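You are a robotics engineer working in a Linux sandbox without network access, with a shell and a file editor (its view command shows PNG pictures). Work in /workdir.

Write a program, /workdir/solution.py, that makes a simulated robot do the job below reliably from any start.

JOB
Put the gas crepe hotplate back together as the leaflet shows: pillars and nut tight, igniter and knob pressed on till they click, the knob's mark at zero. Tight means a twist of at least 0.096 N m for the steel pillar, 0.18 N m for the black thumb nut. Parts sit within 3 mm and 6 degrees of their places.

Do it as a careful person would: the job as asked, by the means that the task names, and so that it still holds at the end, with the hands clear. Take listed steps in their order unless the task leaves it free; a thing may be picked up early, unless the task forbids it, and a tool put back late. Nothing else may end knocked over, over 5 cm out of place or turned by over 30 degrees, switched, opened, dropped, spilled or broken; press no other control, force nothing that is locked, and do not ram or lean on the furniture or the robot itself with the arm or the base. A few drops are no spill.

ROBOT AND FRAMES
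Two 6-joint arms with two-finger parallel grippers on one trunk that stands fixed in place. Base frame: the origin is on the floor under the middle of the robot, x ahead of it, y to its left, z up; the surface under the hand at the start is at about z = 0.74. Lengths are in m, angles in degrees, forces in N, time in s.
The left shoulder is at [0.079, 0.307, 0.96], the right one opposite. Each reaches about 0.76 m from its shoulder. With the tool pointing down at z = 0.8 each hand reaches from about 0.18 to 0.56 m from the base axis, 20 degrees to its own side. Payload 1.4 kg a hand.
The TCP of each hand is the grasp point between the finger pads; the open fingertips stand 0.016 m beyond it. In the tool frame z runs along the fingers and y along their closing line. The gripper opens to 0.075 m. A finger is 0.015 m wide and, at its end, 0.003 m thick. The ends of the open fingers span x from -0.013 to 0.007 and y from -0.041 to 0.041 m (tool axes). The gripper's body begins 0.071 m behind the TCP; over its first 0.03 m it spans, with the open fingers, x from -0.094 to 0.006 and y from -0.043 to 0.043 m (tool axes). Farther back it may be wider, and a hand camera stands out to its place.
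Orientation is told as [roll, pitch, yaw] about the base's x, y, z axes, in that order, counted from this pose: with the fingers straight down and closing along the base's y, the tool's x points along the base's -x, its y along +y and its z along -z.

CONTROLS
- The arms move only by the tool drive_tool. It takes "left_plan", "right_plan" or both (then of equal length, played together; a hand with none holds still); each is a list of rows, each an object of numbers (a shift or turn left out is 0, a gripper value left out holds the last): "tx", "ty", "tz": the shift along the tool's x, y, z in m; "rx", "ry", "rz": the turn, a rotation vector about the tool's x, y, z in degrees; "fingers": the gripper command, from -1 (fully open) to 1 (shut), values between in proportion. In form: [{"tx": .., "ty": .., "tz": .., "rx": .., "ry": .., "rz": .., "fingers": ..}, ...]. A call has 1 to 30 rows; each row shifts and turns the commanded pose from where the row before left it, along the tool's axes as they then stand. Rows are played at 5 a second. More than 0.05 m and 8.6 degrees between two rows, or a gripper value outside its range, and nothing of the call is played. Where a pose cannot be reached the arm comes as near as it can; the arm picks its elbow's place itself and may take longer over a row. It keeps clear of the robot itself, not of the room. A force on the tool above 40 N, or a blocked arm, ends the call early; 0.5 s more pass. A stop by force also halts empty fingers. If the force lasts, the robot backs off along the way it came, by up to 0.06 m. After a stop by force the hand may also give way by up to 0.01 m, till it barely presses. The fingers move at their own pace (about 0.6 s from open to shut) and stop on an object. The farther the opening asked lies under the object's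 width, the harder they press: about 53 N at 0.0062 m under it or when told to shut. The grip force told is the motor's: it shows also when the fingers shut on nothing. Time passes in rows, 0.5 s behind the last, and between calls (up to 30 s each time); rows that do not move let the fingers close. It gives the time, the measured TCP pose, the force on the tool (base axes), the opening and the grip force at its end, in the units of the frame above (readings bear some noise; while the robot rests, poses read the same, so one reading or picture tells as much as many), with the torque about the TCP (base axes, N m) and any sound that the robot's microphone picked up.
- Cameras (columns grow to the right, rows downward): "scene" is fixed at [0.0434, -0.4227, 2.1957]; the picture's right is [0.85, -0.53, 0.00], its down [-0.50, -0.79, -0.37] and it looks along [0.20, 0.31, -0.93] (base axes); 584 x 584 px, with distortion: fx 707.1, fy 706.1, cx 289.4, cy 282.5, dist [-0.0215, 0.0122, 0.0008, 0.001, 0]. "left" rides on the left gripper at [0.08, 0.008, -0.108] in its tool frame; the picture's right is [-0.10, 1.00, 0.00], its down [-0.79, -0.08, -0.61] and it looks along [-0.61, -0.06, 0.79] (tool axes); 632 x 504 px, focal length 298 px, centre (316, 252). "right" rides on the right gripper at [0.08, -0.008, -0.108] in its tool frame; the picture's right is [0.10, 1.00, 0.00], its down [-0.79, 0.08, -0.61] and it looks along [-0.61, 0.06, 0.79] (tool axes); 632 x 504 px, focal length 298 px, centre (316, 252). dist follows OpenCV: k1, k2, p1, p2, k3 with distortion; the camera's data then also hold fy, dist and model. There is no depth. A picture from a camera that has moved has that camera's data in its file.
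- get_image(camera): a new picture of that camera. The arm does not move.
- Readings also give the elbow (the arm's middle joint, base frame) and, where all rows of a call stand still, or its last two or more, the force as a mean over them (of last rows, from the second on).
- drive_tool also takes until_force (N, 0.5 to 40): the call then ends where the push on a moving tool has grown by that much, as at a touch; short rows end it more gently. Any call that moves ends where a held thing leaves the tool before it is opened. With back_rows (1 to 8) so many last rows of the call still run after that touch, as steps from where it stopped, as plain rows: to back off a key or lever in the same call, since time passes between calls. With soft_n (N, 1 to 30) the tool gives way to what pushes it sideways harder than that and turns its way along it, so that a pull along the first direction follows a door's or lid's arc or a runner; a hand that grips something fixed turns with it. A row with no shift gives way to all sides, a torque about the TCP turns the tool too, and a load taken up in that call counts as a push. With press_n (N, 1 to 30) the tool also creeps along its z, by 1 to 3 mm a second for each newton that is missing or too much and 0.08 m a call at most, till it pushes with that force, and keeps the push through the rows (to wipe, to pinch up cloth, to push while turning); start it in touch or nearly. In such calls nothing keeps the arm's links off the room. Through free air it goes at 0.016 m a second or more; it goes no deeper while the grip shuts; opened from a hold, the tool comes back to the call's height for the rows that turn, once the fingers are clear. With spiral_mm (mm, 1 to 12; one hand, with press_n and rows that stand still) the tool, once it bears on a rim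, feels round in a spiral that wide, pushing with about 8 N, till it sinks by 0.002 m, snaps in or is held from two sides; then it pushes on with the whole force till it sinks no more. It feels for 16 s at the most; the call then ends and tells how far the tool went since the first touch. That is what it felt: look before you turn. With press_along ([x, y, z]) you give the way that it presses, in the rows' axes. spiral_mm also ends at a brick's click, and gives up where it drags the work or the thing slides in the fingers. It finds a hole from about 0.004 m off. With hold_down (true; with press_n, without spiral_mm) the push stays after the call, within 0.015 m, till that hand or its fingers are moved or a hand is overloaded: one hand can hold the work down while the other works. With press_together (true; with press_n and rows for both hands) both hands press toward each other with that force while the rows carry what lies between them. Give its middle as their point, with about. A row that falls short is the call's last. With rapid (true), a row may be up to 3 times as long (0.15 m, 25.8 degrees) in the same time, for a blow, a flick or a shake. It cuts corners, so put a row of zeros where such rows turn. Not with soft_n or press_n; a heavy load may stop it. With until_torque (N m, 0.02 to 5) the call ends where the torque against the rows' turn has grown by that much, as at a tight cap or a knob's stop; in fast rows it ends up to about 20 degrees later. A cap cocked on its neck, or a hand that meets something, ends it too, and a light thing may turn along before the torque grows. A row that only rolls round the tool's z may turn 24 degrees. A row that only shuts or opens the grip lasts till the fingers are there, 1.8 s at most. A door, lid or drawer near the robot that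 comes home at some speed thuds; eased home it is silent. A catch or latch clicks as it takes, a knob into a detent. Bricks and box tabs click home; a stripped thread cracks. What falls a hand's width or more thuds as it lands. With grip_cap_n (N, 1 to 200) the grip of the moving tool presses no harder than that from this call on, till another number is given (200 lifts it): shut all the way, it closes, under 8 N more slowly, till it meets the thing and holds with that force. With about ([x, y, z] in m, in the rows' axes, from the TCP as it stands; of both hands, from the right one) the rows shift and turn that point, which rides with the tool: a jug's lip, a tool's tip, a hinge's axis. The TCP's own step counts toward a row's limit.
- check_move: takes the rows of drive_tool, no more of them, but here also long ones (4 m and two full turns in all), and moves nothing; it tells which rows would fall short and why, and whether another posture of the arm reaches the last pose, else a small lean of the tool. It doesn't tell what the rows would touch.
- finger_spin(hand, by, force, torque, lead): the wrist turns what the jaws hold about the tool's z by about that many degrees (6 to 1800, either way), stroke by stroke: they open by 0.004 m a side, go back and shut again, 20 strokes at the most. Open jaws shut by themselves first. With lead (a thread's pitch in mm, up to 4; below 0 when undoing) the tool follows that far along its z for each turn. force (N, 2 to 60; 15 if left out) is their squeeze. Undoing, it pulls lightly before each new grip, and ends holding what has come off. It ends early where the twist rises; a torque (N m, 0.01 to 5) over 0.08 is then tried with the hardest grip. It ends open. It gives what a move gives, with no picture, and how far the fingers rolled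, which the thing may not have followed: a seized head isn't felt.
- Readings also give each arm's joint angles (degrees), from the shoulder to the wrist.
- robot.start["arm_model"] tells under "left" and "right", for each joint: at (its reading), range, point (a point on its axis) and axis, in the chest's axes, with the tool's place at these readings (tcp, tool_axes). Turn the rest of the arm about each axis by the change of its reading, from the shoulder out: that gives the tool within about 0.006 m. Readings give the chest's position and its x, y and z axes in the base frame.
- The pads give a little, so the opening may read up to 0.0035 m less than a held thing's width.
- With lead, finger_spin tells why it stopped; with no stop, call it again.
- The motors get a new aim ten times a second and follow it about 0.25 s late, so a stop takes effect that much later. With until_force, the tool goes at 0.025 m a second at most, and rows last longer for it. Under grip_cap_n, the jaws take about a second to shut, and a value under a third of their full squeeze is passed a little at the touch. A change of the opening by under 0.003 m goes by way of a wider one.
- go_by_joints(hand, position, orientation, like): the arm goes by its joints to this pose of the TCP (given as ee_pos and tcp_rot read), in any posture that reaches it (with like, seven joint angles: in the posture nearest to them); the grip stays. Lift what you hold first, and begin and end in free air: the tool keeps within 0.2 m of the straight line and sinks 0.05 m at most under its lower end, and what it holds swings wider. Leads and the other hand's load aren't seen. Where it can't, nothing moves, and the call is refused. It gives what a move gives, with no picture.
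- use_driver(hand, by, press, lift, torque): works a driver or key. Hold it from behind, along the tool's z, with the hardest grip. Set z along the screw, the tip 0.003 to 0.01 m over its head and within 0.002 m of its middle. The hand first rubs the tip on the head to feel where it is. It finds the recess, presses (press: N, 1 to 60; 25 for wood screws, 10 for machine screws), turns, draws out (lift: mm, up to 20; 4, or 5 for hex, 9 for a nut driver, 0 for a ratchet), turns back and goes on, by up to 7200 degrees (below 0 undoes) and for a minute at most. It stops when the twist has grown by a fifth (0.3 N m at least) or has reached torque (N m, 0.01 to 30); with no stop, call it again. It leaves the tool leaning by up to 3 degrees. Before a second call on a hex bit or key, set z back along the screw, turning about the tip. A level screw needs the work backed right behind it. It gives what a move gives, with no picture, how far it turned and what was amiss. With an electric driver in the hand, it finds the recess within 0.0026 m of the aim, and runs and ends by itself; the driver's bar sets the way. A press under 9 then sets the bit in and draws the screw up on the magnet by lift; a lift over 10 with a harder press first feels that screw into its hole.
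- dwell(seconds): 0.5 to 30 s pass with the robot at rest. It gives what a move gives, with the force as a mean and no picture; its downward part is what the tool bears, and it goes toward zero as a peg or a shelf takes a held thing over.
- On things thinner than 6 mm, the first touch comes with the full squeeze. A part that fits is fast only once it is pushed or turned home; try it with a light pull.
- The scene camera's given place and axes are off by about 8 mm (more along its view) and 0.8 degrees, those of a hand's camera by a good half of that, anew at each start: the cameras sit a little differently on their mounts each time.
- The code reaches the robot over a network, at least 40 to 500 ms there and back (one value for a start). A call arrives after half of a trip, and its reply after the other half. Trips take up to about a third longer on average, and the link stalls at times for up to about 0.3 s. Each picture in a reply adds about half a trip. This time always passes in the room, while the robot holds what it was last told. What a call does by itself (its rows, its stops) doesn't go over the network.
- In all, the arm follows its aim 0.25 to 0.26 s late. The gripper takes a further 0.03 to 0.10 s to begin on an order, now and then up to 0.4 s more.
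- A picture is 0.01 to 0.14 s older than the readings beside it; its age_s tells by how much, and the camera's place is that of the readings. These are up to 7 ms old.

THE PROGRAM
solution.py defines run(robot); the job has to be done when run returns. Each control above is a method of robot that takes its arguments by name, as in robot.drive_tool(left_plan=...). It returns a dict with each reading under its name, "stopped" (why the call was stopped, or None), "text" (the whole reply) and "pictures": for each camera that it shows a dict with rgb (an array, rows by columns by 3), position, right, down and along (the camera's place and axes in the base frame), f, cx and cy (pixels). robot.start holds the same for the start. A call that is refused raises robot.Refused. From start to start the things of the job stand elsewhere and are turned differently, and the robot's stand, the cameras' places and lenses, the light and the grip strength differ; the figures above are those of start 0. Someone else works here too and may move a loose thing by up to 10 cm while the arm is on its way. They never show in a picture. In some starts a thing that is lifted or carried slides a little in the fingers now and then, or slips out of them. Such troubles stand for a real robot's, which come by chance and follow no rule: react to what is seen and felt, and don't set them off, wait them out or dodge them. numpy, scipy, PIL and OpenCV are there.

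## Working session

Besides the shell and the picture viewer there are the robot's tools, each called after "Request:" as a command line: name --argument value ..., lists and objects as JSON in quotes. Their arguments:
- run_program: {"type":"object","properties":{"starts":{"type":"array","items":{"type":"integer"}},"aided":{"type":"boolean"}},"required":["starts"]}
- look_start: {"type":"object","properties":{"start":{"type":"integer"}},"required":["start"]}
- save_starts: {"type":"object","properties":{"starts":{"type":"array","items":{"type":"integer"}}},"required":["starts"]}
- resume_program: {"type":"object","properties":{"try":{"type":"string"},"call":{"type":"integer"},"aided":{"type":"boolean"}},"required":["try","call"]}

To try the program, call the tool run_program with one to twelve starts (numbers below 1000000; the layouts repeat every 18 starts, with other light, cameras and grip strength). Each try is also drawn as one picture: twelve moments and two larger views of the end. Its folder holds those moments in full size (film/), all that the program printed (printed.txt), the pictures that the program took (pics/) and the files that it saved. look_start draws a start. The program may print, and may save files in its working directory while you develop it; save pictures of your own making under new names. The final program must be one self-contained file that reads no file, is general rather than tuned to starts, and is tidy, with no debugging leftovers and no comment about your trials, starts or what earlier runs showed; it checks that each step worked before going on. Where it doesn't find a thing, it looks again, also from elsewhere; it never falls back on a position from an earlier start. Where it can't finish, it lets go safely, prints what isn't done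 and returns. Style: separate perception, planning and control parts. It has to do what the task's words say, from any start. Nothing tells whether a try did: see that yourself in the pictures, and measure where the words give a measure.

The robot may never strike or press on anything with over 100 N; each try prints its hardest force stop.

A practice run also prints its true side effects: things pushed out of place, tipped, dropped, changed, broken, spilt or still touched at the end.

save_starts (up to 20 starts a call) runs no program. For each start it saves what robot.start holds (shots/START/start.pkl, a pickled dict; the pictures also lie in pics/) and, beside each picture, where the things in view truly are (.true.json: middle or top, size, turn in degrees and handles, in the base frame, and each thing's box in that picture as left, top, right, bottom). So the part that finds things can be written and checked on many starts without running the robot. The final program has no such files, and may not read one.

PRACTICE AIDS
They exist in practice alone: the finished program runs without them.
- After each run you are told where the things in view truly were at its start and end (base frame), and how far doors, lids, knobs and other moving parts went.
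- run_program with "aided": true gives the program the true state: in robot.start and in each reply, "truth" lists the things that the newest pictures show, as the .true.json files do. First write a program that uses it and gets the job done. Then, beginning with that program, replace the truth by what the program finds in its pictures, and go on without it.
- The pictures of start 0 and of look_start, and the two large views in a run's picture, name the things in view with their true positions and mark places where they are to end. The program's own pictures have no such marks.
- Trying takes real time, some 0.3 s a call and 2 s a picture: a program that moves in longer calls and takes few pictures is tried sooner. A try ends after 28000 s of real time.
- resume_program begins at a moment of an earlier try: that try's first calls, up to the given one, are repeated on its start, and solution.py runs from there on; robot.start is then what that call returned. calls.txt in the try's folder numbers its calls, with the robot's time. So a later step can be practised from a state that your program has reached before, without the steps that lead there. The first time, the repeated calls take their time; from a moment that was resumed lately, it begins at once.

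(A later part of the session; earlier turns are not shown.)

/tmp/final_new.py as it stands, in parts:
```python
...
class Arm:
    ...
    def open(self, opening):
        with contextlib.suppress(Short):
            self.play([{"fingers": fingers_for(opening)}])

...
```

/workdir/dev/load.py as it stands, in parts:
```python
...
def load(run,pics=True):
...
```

View /tmp/m250.png

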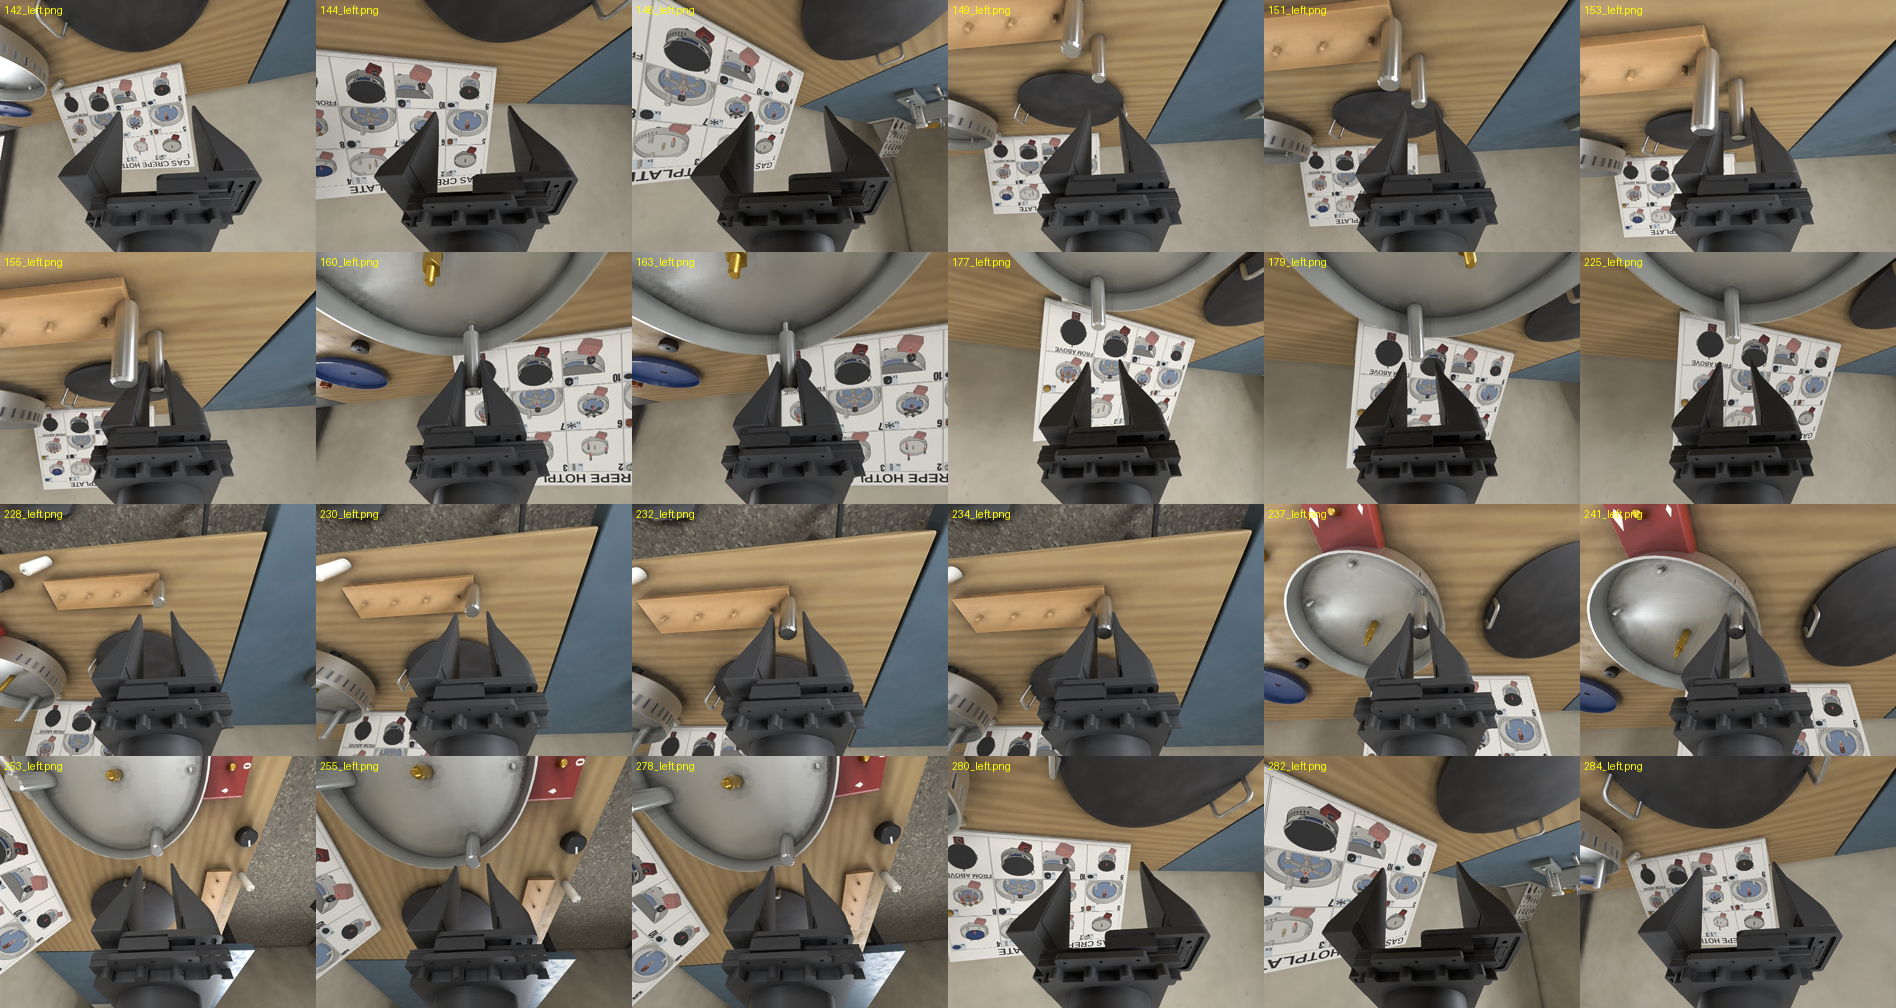

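View /tmp/ends.png

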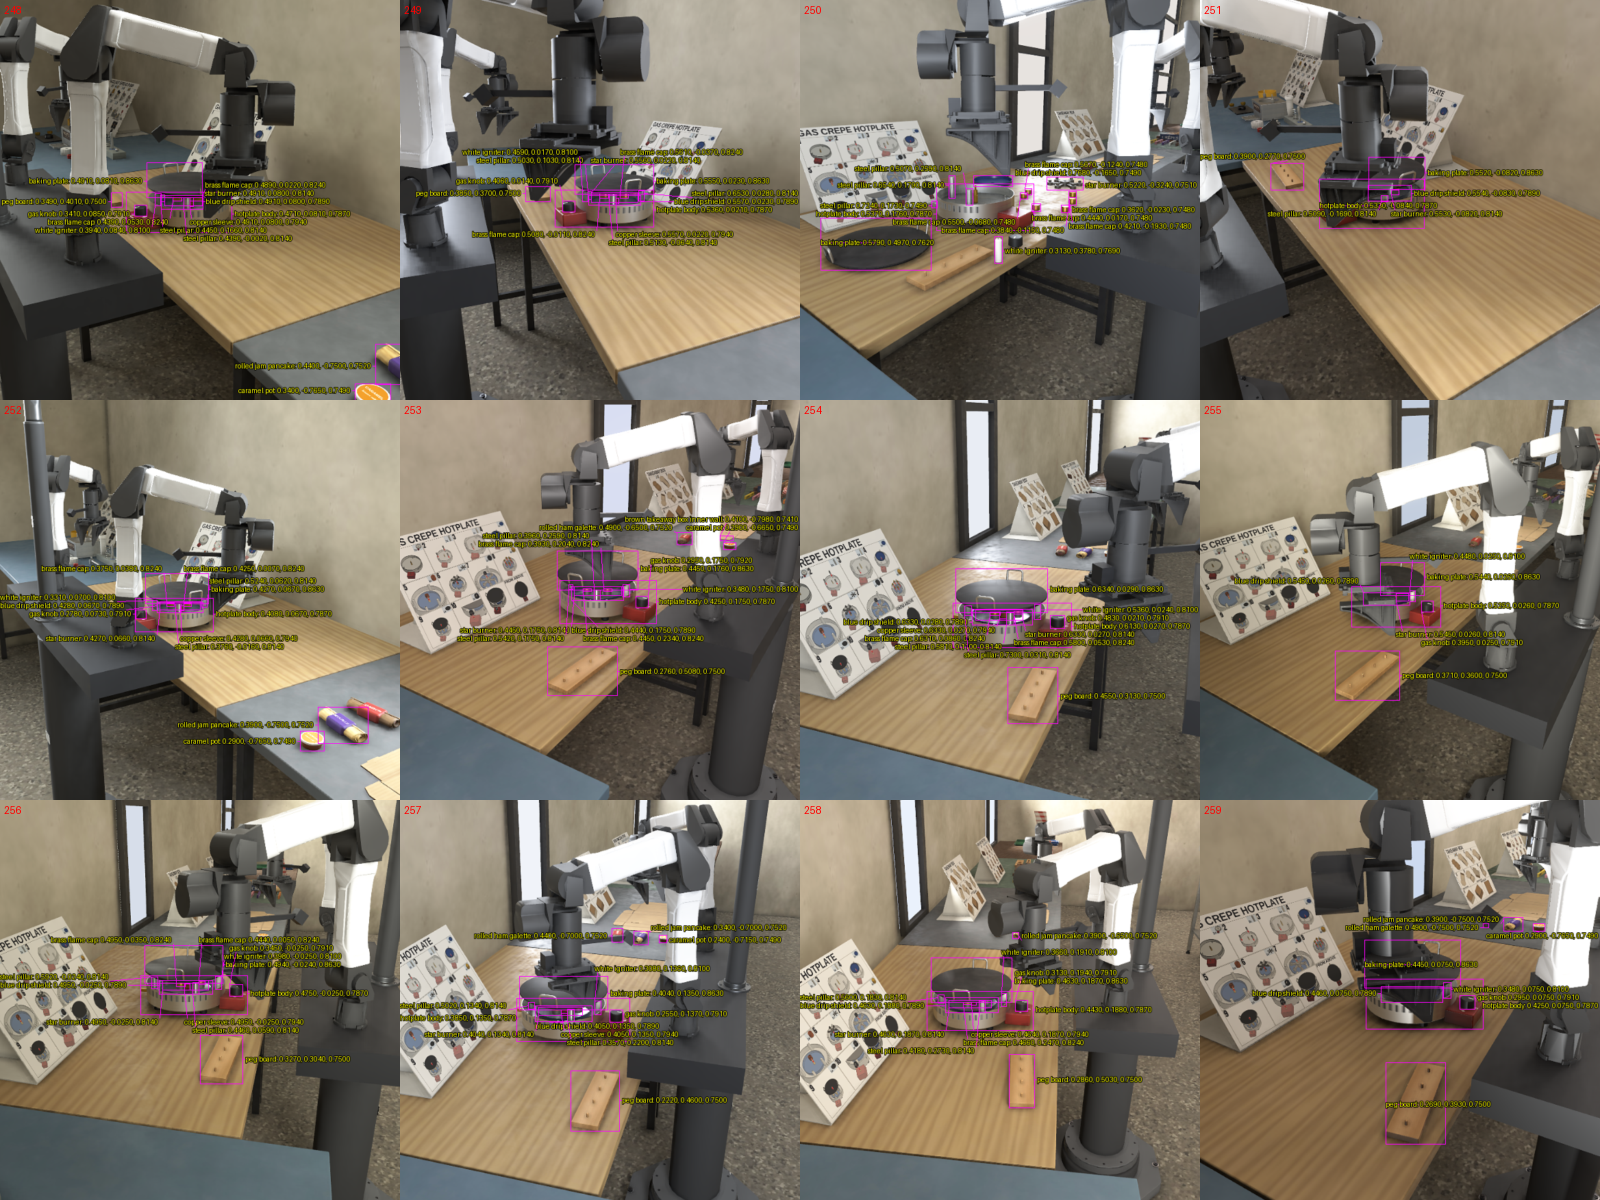

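```bash
cd /workdir/runs/034_start250; python3 - <<'EOF'
from PIL import Image, ImageDraw
import glob, json, numpy as np, re
fs=sorted(glob.glob('pics/*.png'))
sel=[f for f in fs if 92<=int(f.split('/')[1][:3])<=115][:8]
W,H=474,378
im=Image.new('RGB',(W*4,H*2))
for i,f in enumerate(sel):
    p=Image.open(f).convert('RGB').resize((W,H)); ImageDraw.Draw(p).text((4,4),f[5:],fill=(255,255,0)); im.paste(p,(i%4*W,i//4*H))
im.save('/tmp/m250.png')
EOF
cd /workdir/runs; python3 - <<'EOF'
from PIL import Image, ImageDraw
import glob, json, numpy as np
C={248:(.491,.08),249:(.556,.022),251:(.553,-.082),252:(.427,.066),253:(.445,.175),254:(.633,.027),255:(.545,.026),256:(.495,-.025),257:(.404,.134),258:(.463,.187),259:(.445,.075)}
W,H=474,378
im=Image.new('RGB',(W*4,H*3))
for i,(s,c) in enumerate(C.items()):
    best=None
    fs=sorted(glob.glob(f'034_start{s}/pics/*_[lr]*.json'))[-45:]
    for f in fs:
        j=json.load(open(f)); d=np.array([*c,.82])-j['position']; z=d@j['along']
        if z<0.08 or z>0.4: continue
        u,v=j['cx']+j['f']*(d@j['right'])/z, j['cy']+j['f']*(d@j['down'])/z
        if not(100<u<530 and 30<v<260): continue
        a=np.array(Image.open(f[:-4]+'png').convert('RGB')).astype(int)
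        r=int(j['f']*0.085/z); w=a[max(0,int(v)-r):int(v)+r,max(0,int(u)-r):int(u)+r]
        blue=((w[...,2]>w[...,0]+25)&(w[...,2]>w[...,1]+15)).mean()
        if blue>0.12: best=f
    if best:
        p=Image.open(best[:-4]+'png').convert('RGB').resize((W,H)); ImageDraw.Draw(p).text((4,4),best,fill=(255,0,0)); im.paste(p,(i%4*W,i//4*H))
im.save('/tmp/pre.png')
EOF
```

```text
(no output)
```

View /tmp/m250.png

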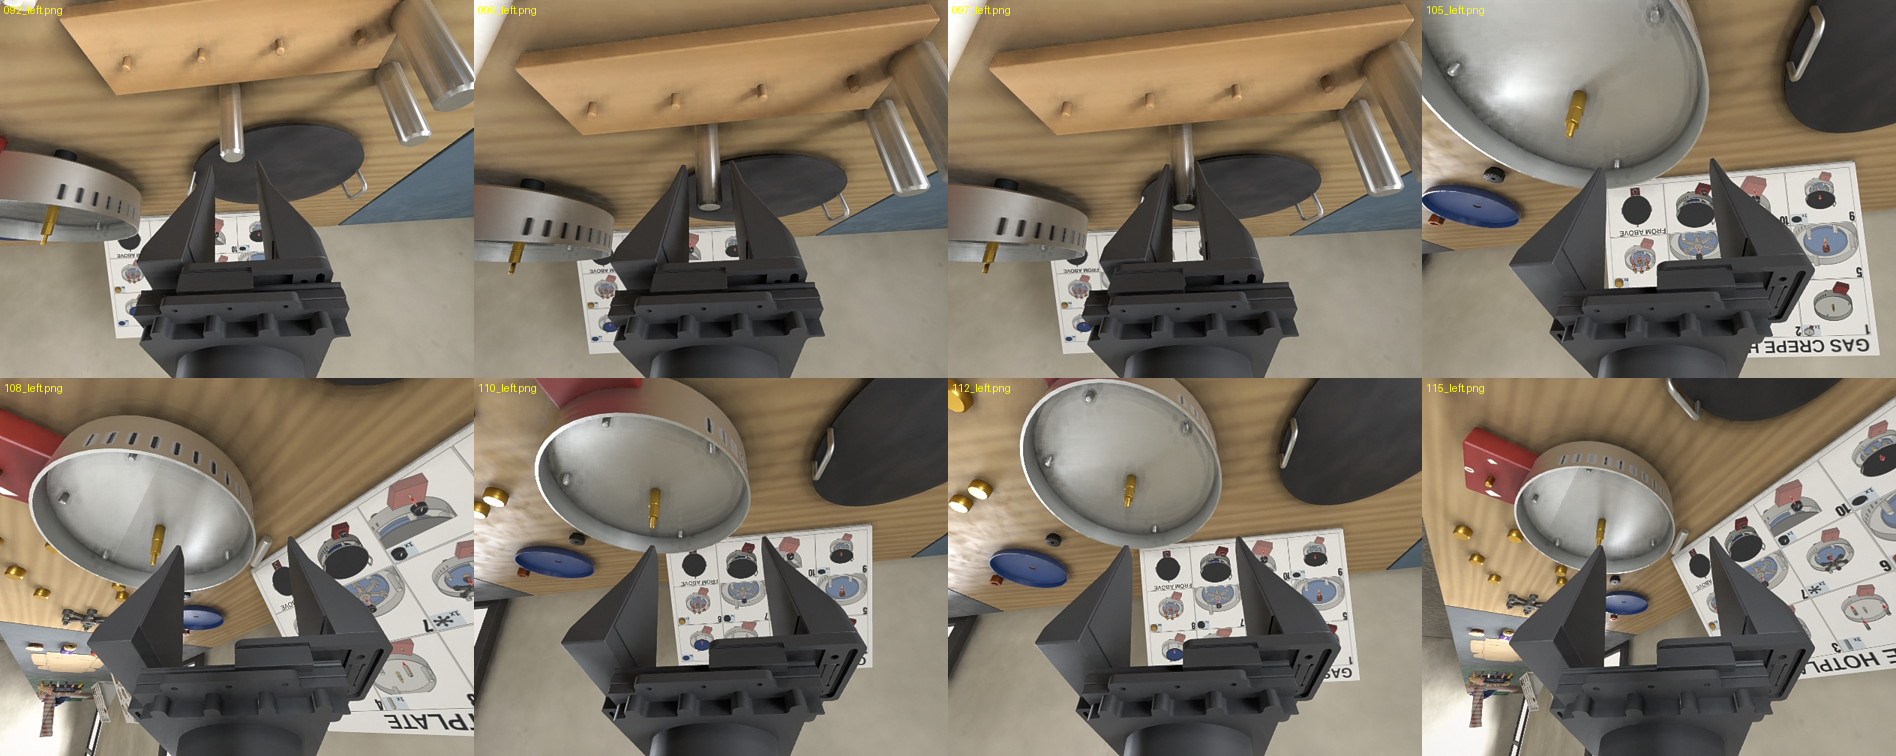

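View /tmp/pre.png

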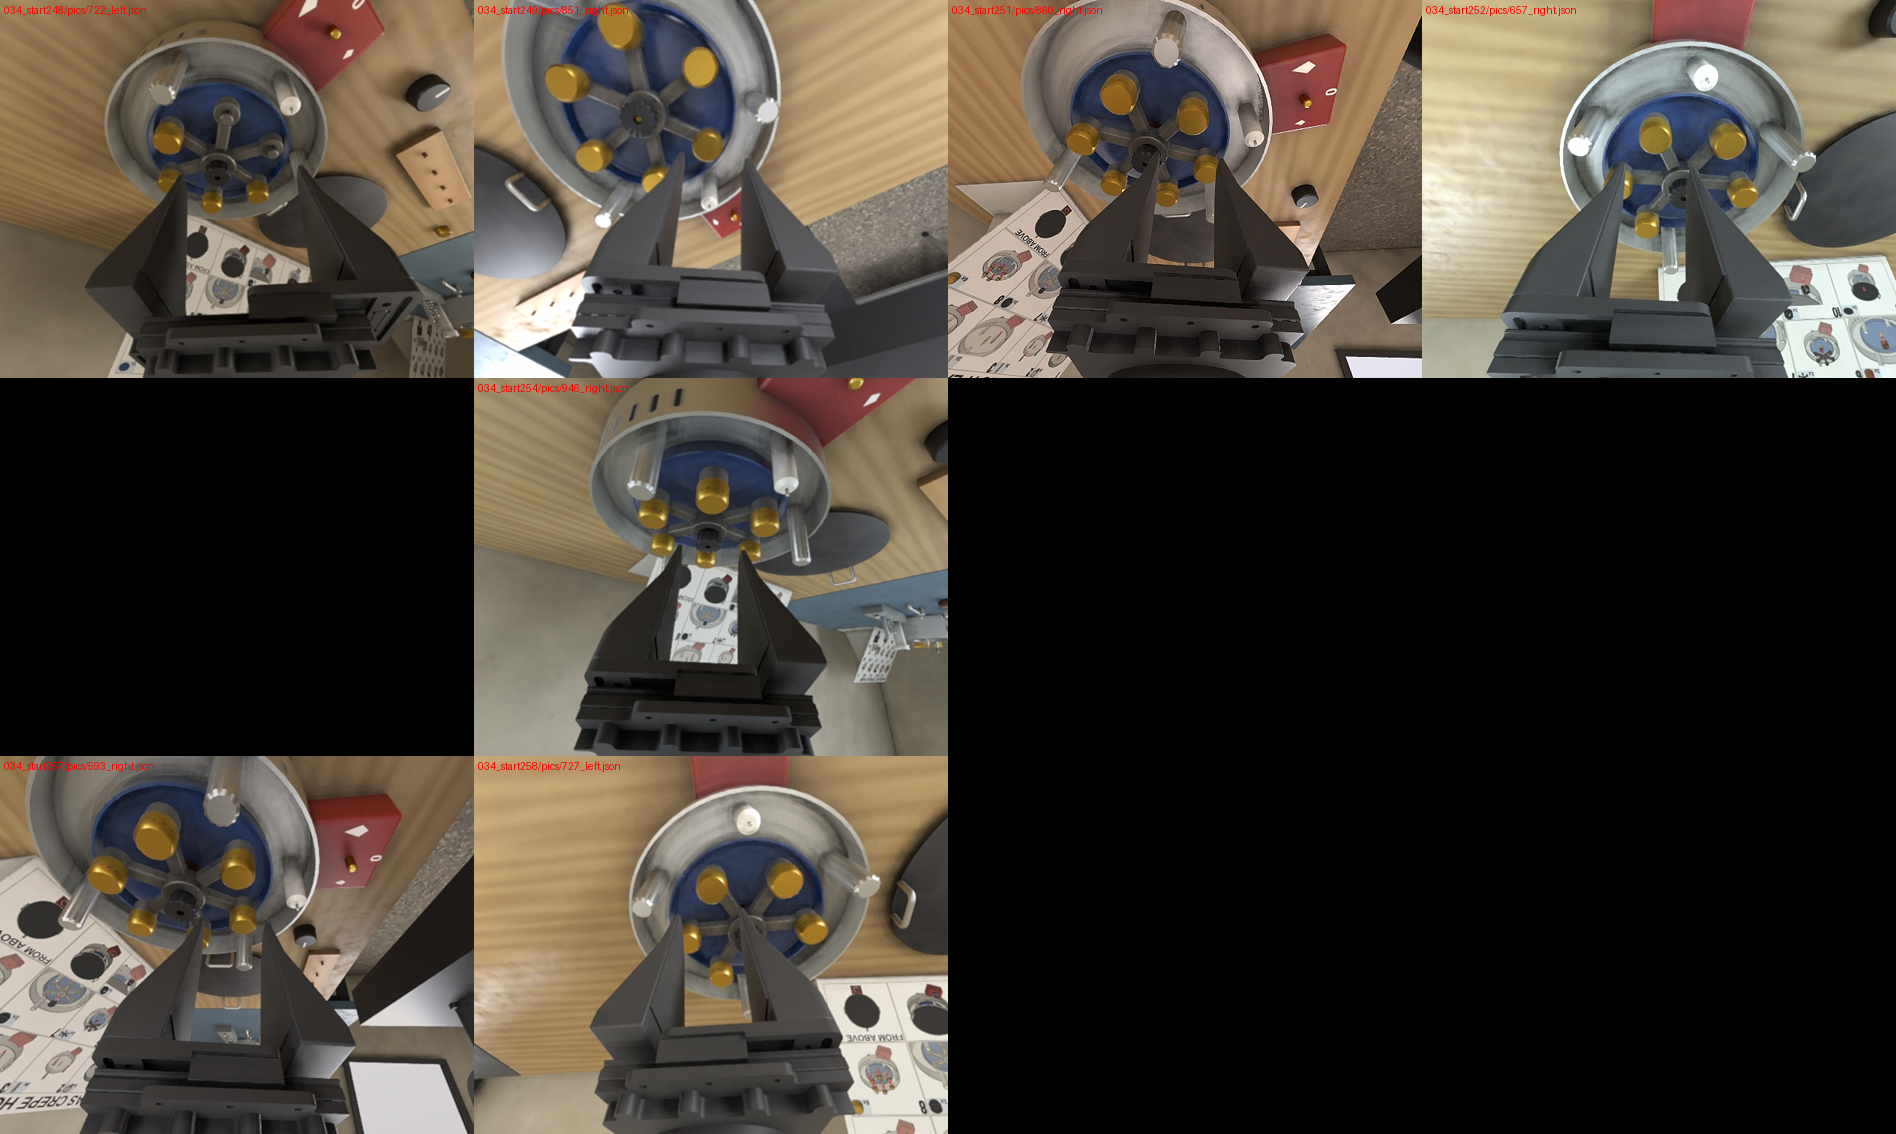

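```bash
cd /workdir/runs; python3 - <<'EOF'
from PIL import Image, ImageDraw
import glob, json, numpy as np
C={248:(.491,.08),253:(.445,.175),255:(.545,.026),256:(.495,-.025),259:(.445,.075)}
W,H=379,302
im=Image.new('RGB',(W*5,H*5))
for i,(s,c) in enumerate(C.items()):
    ok=[]
    fs=sorted(glob.glob(f'034_start{s}/pics/*_[lr]*.json'),key=lambda f:int(f.split('/')[-1].split('_')[0]))[-50:]
    for f in fs:
        j=json.load(open(f)); d=np.array([*c,.82])-j['position']; z=d@j['along']
        if z<0.05: continue
        u,v=j['cx']+j['f']*(d@j['right'])/z, j['cy']+j['f']*(d@j['down'])/z
        if not(20<u<610 and 0<v<330): continue
        a=np.array(Image.open(f[:-4]+'png').convert('RGB')).astype(int)
        r=int(j['f']*0.085/z); w=a[max(0,int(v)-r):int(v)+r,max(0,int(u)-r):int(u)+r]
        blue=((w[...,2]>w[...,0]+15)&(w[...,2]>w[...,1]+8)).mean()
        if blue>0.05: ok.append(f)
    for k,f in enumerate(ok[-5:]):
        p=Image.open(f[:-4]+'png').convert('RGB').resize((W,H)); ImageDraw.Draw(p).text((4,4),f,fill=(255,0,0)); im.paste(p,(k*W,i*H))
im.save('/tmp/pre.png')
EOF
```

```text
(no output)
```

View /tmp/pre.png

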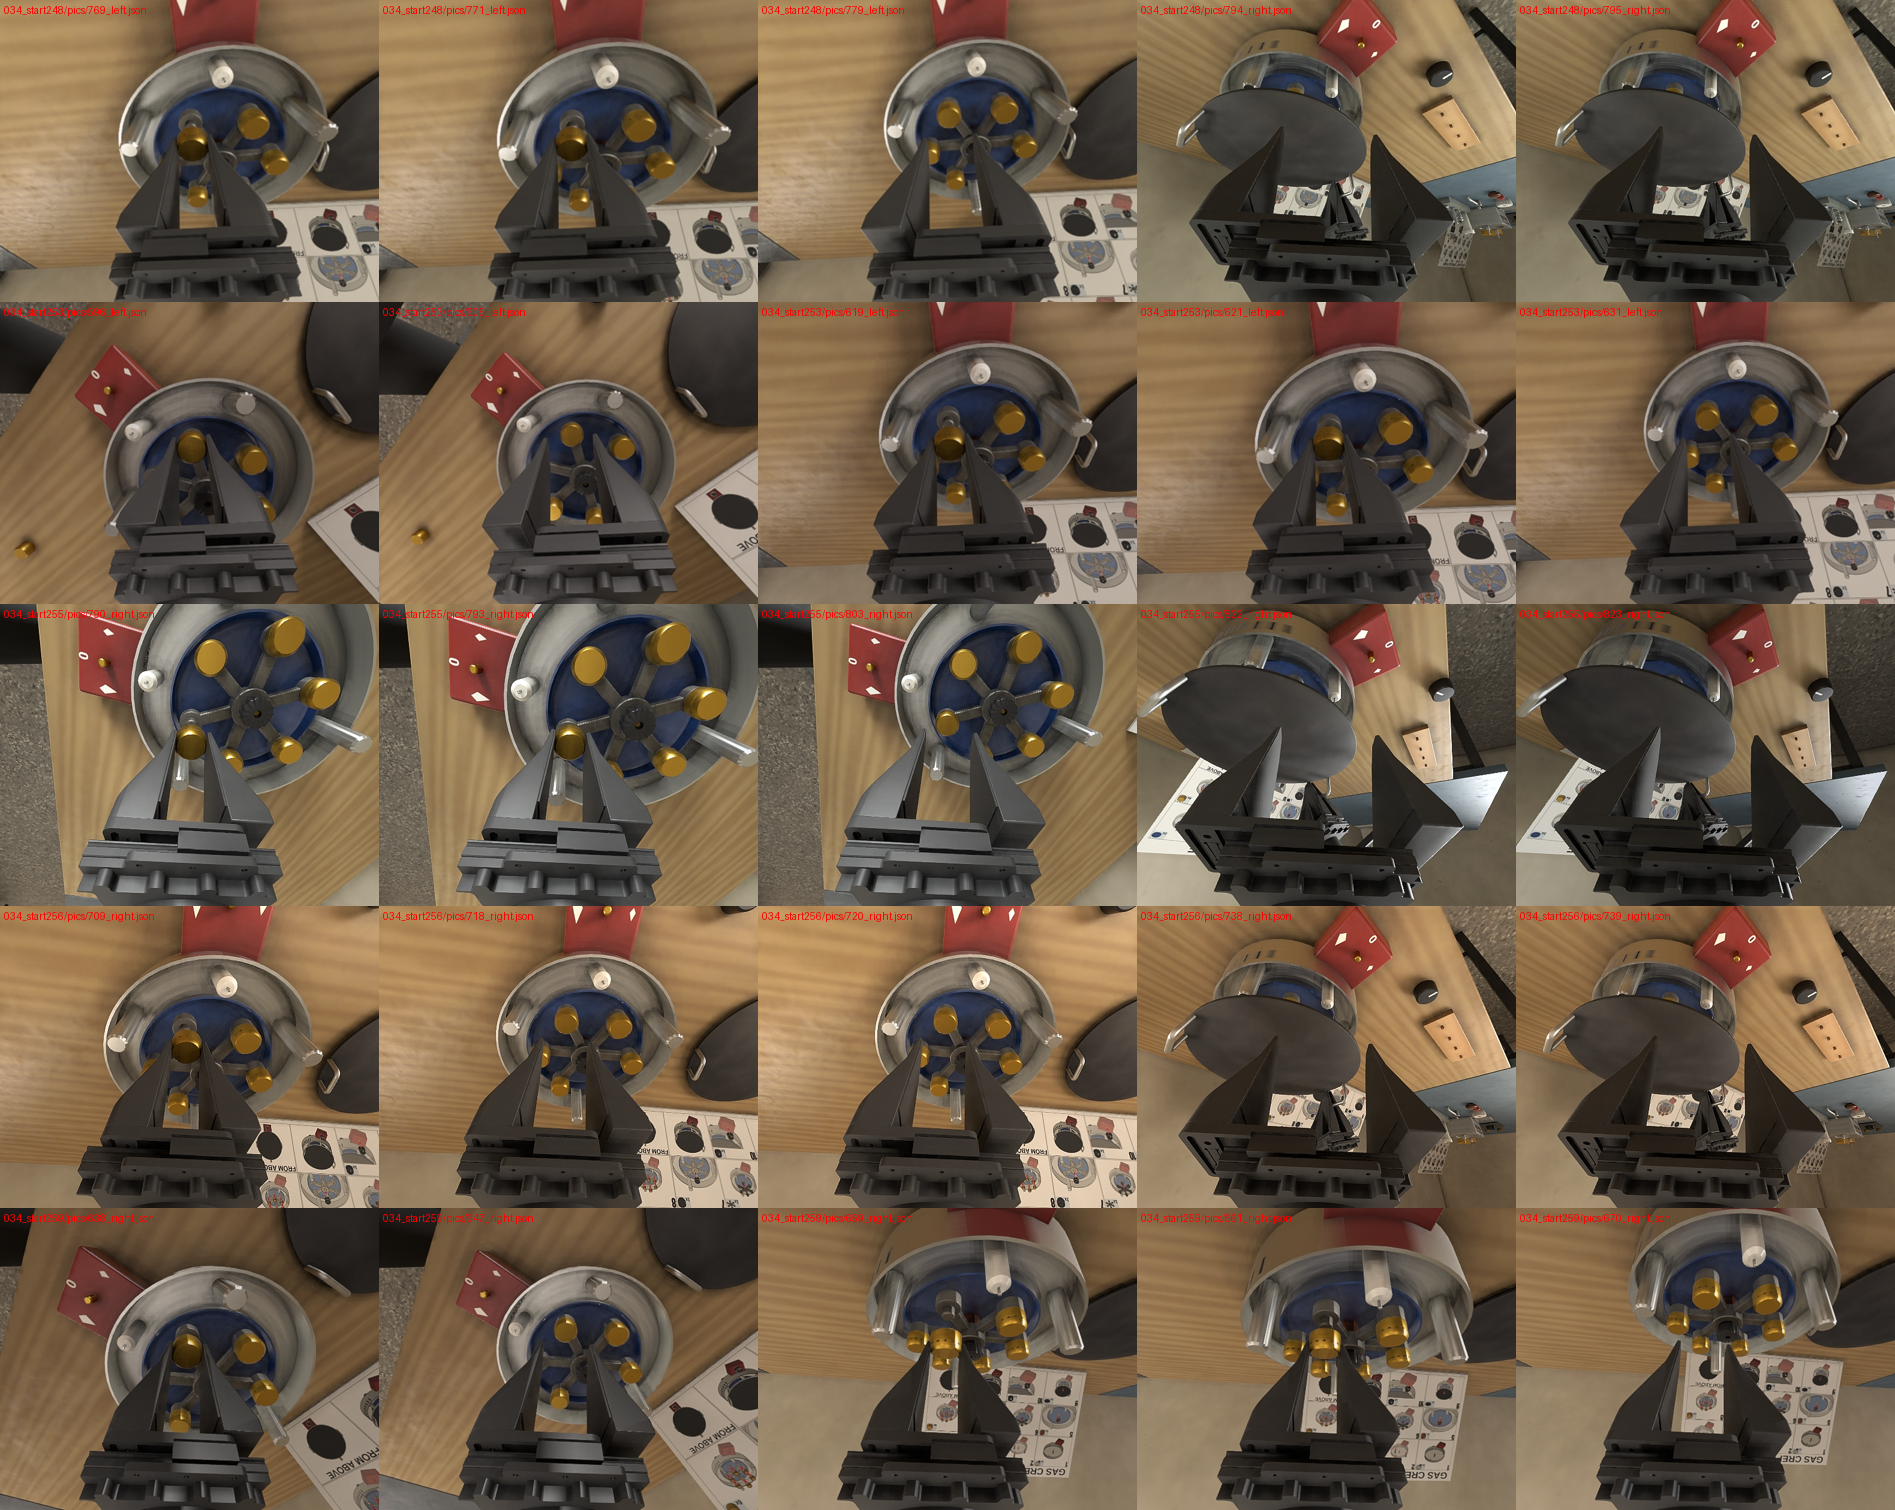

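```bash
cd /workdir/runs/034_start248; python3 - <<'EOF'
from PIL import Image, ImageDraw
import glob
fs=sorted(glob.glob('pics/*.png'))
sel=[f for f in fs if 690<=int(f.split('/')[1][:3])<=760][:24]
W,H=316,252
im=Image.new('RGB',(W*6,H*4))
for i,f in enumerate(sel):
    p=Image.open(f).convert('RGB').resize((W,H)); ImageDraw.Draw(p).text((4,4),f[5:],fill=(255,255,0)); im.paste(p,(i%6*W,i//6*H))
im.save('/tmp/m248.png')
EOF
cd /workdir; cmp solution.py runs/034_start259/solution.py && echo "solution.py is the tested file"; grep -n -i "dbg\|truth\|open(\|pickle\|start [0-9]" solution.py | grep -v "arm.open\|def open\|self.open"
```

```text
solution.py is the tested file
```

View /tmp/m248.png

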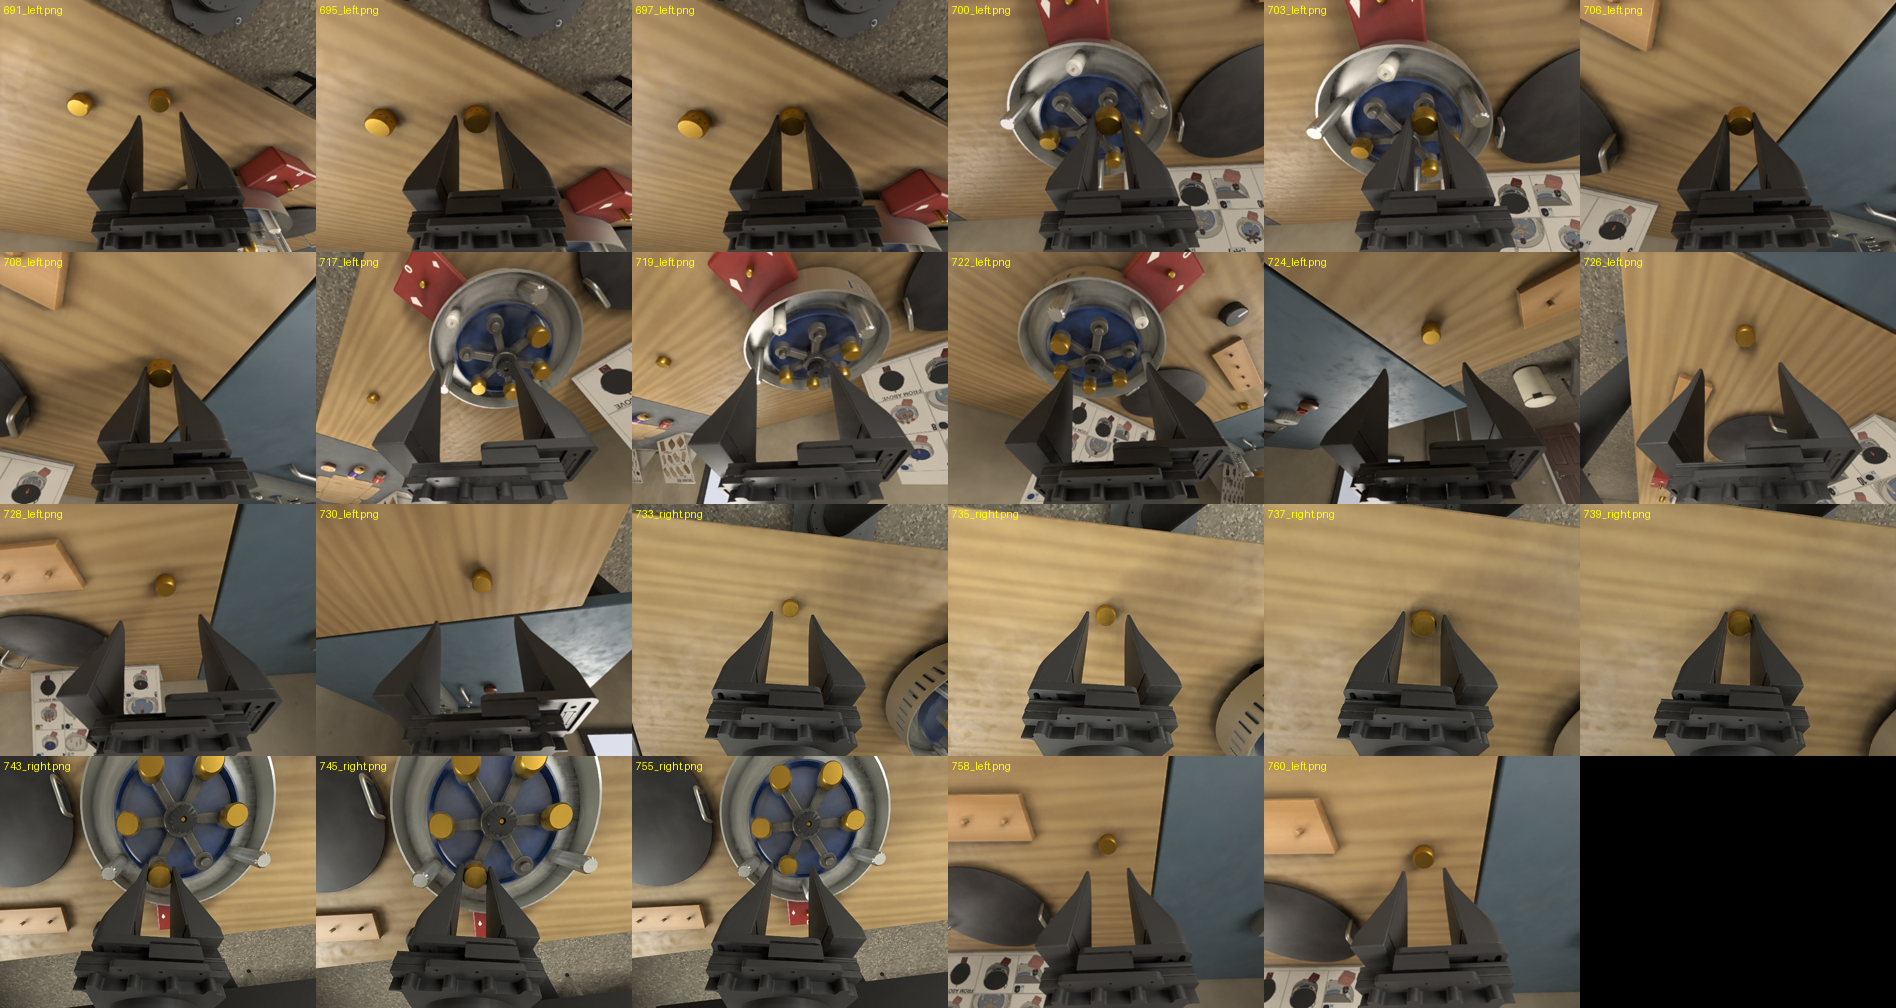

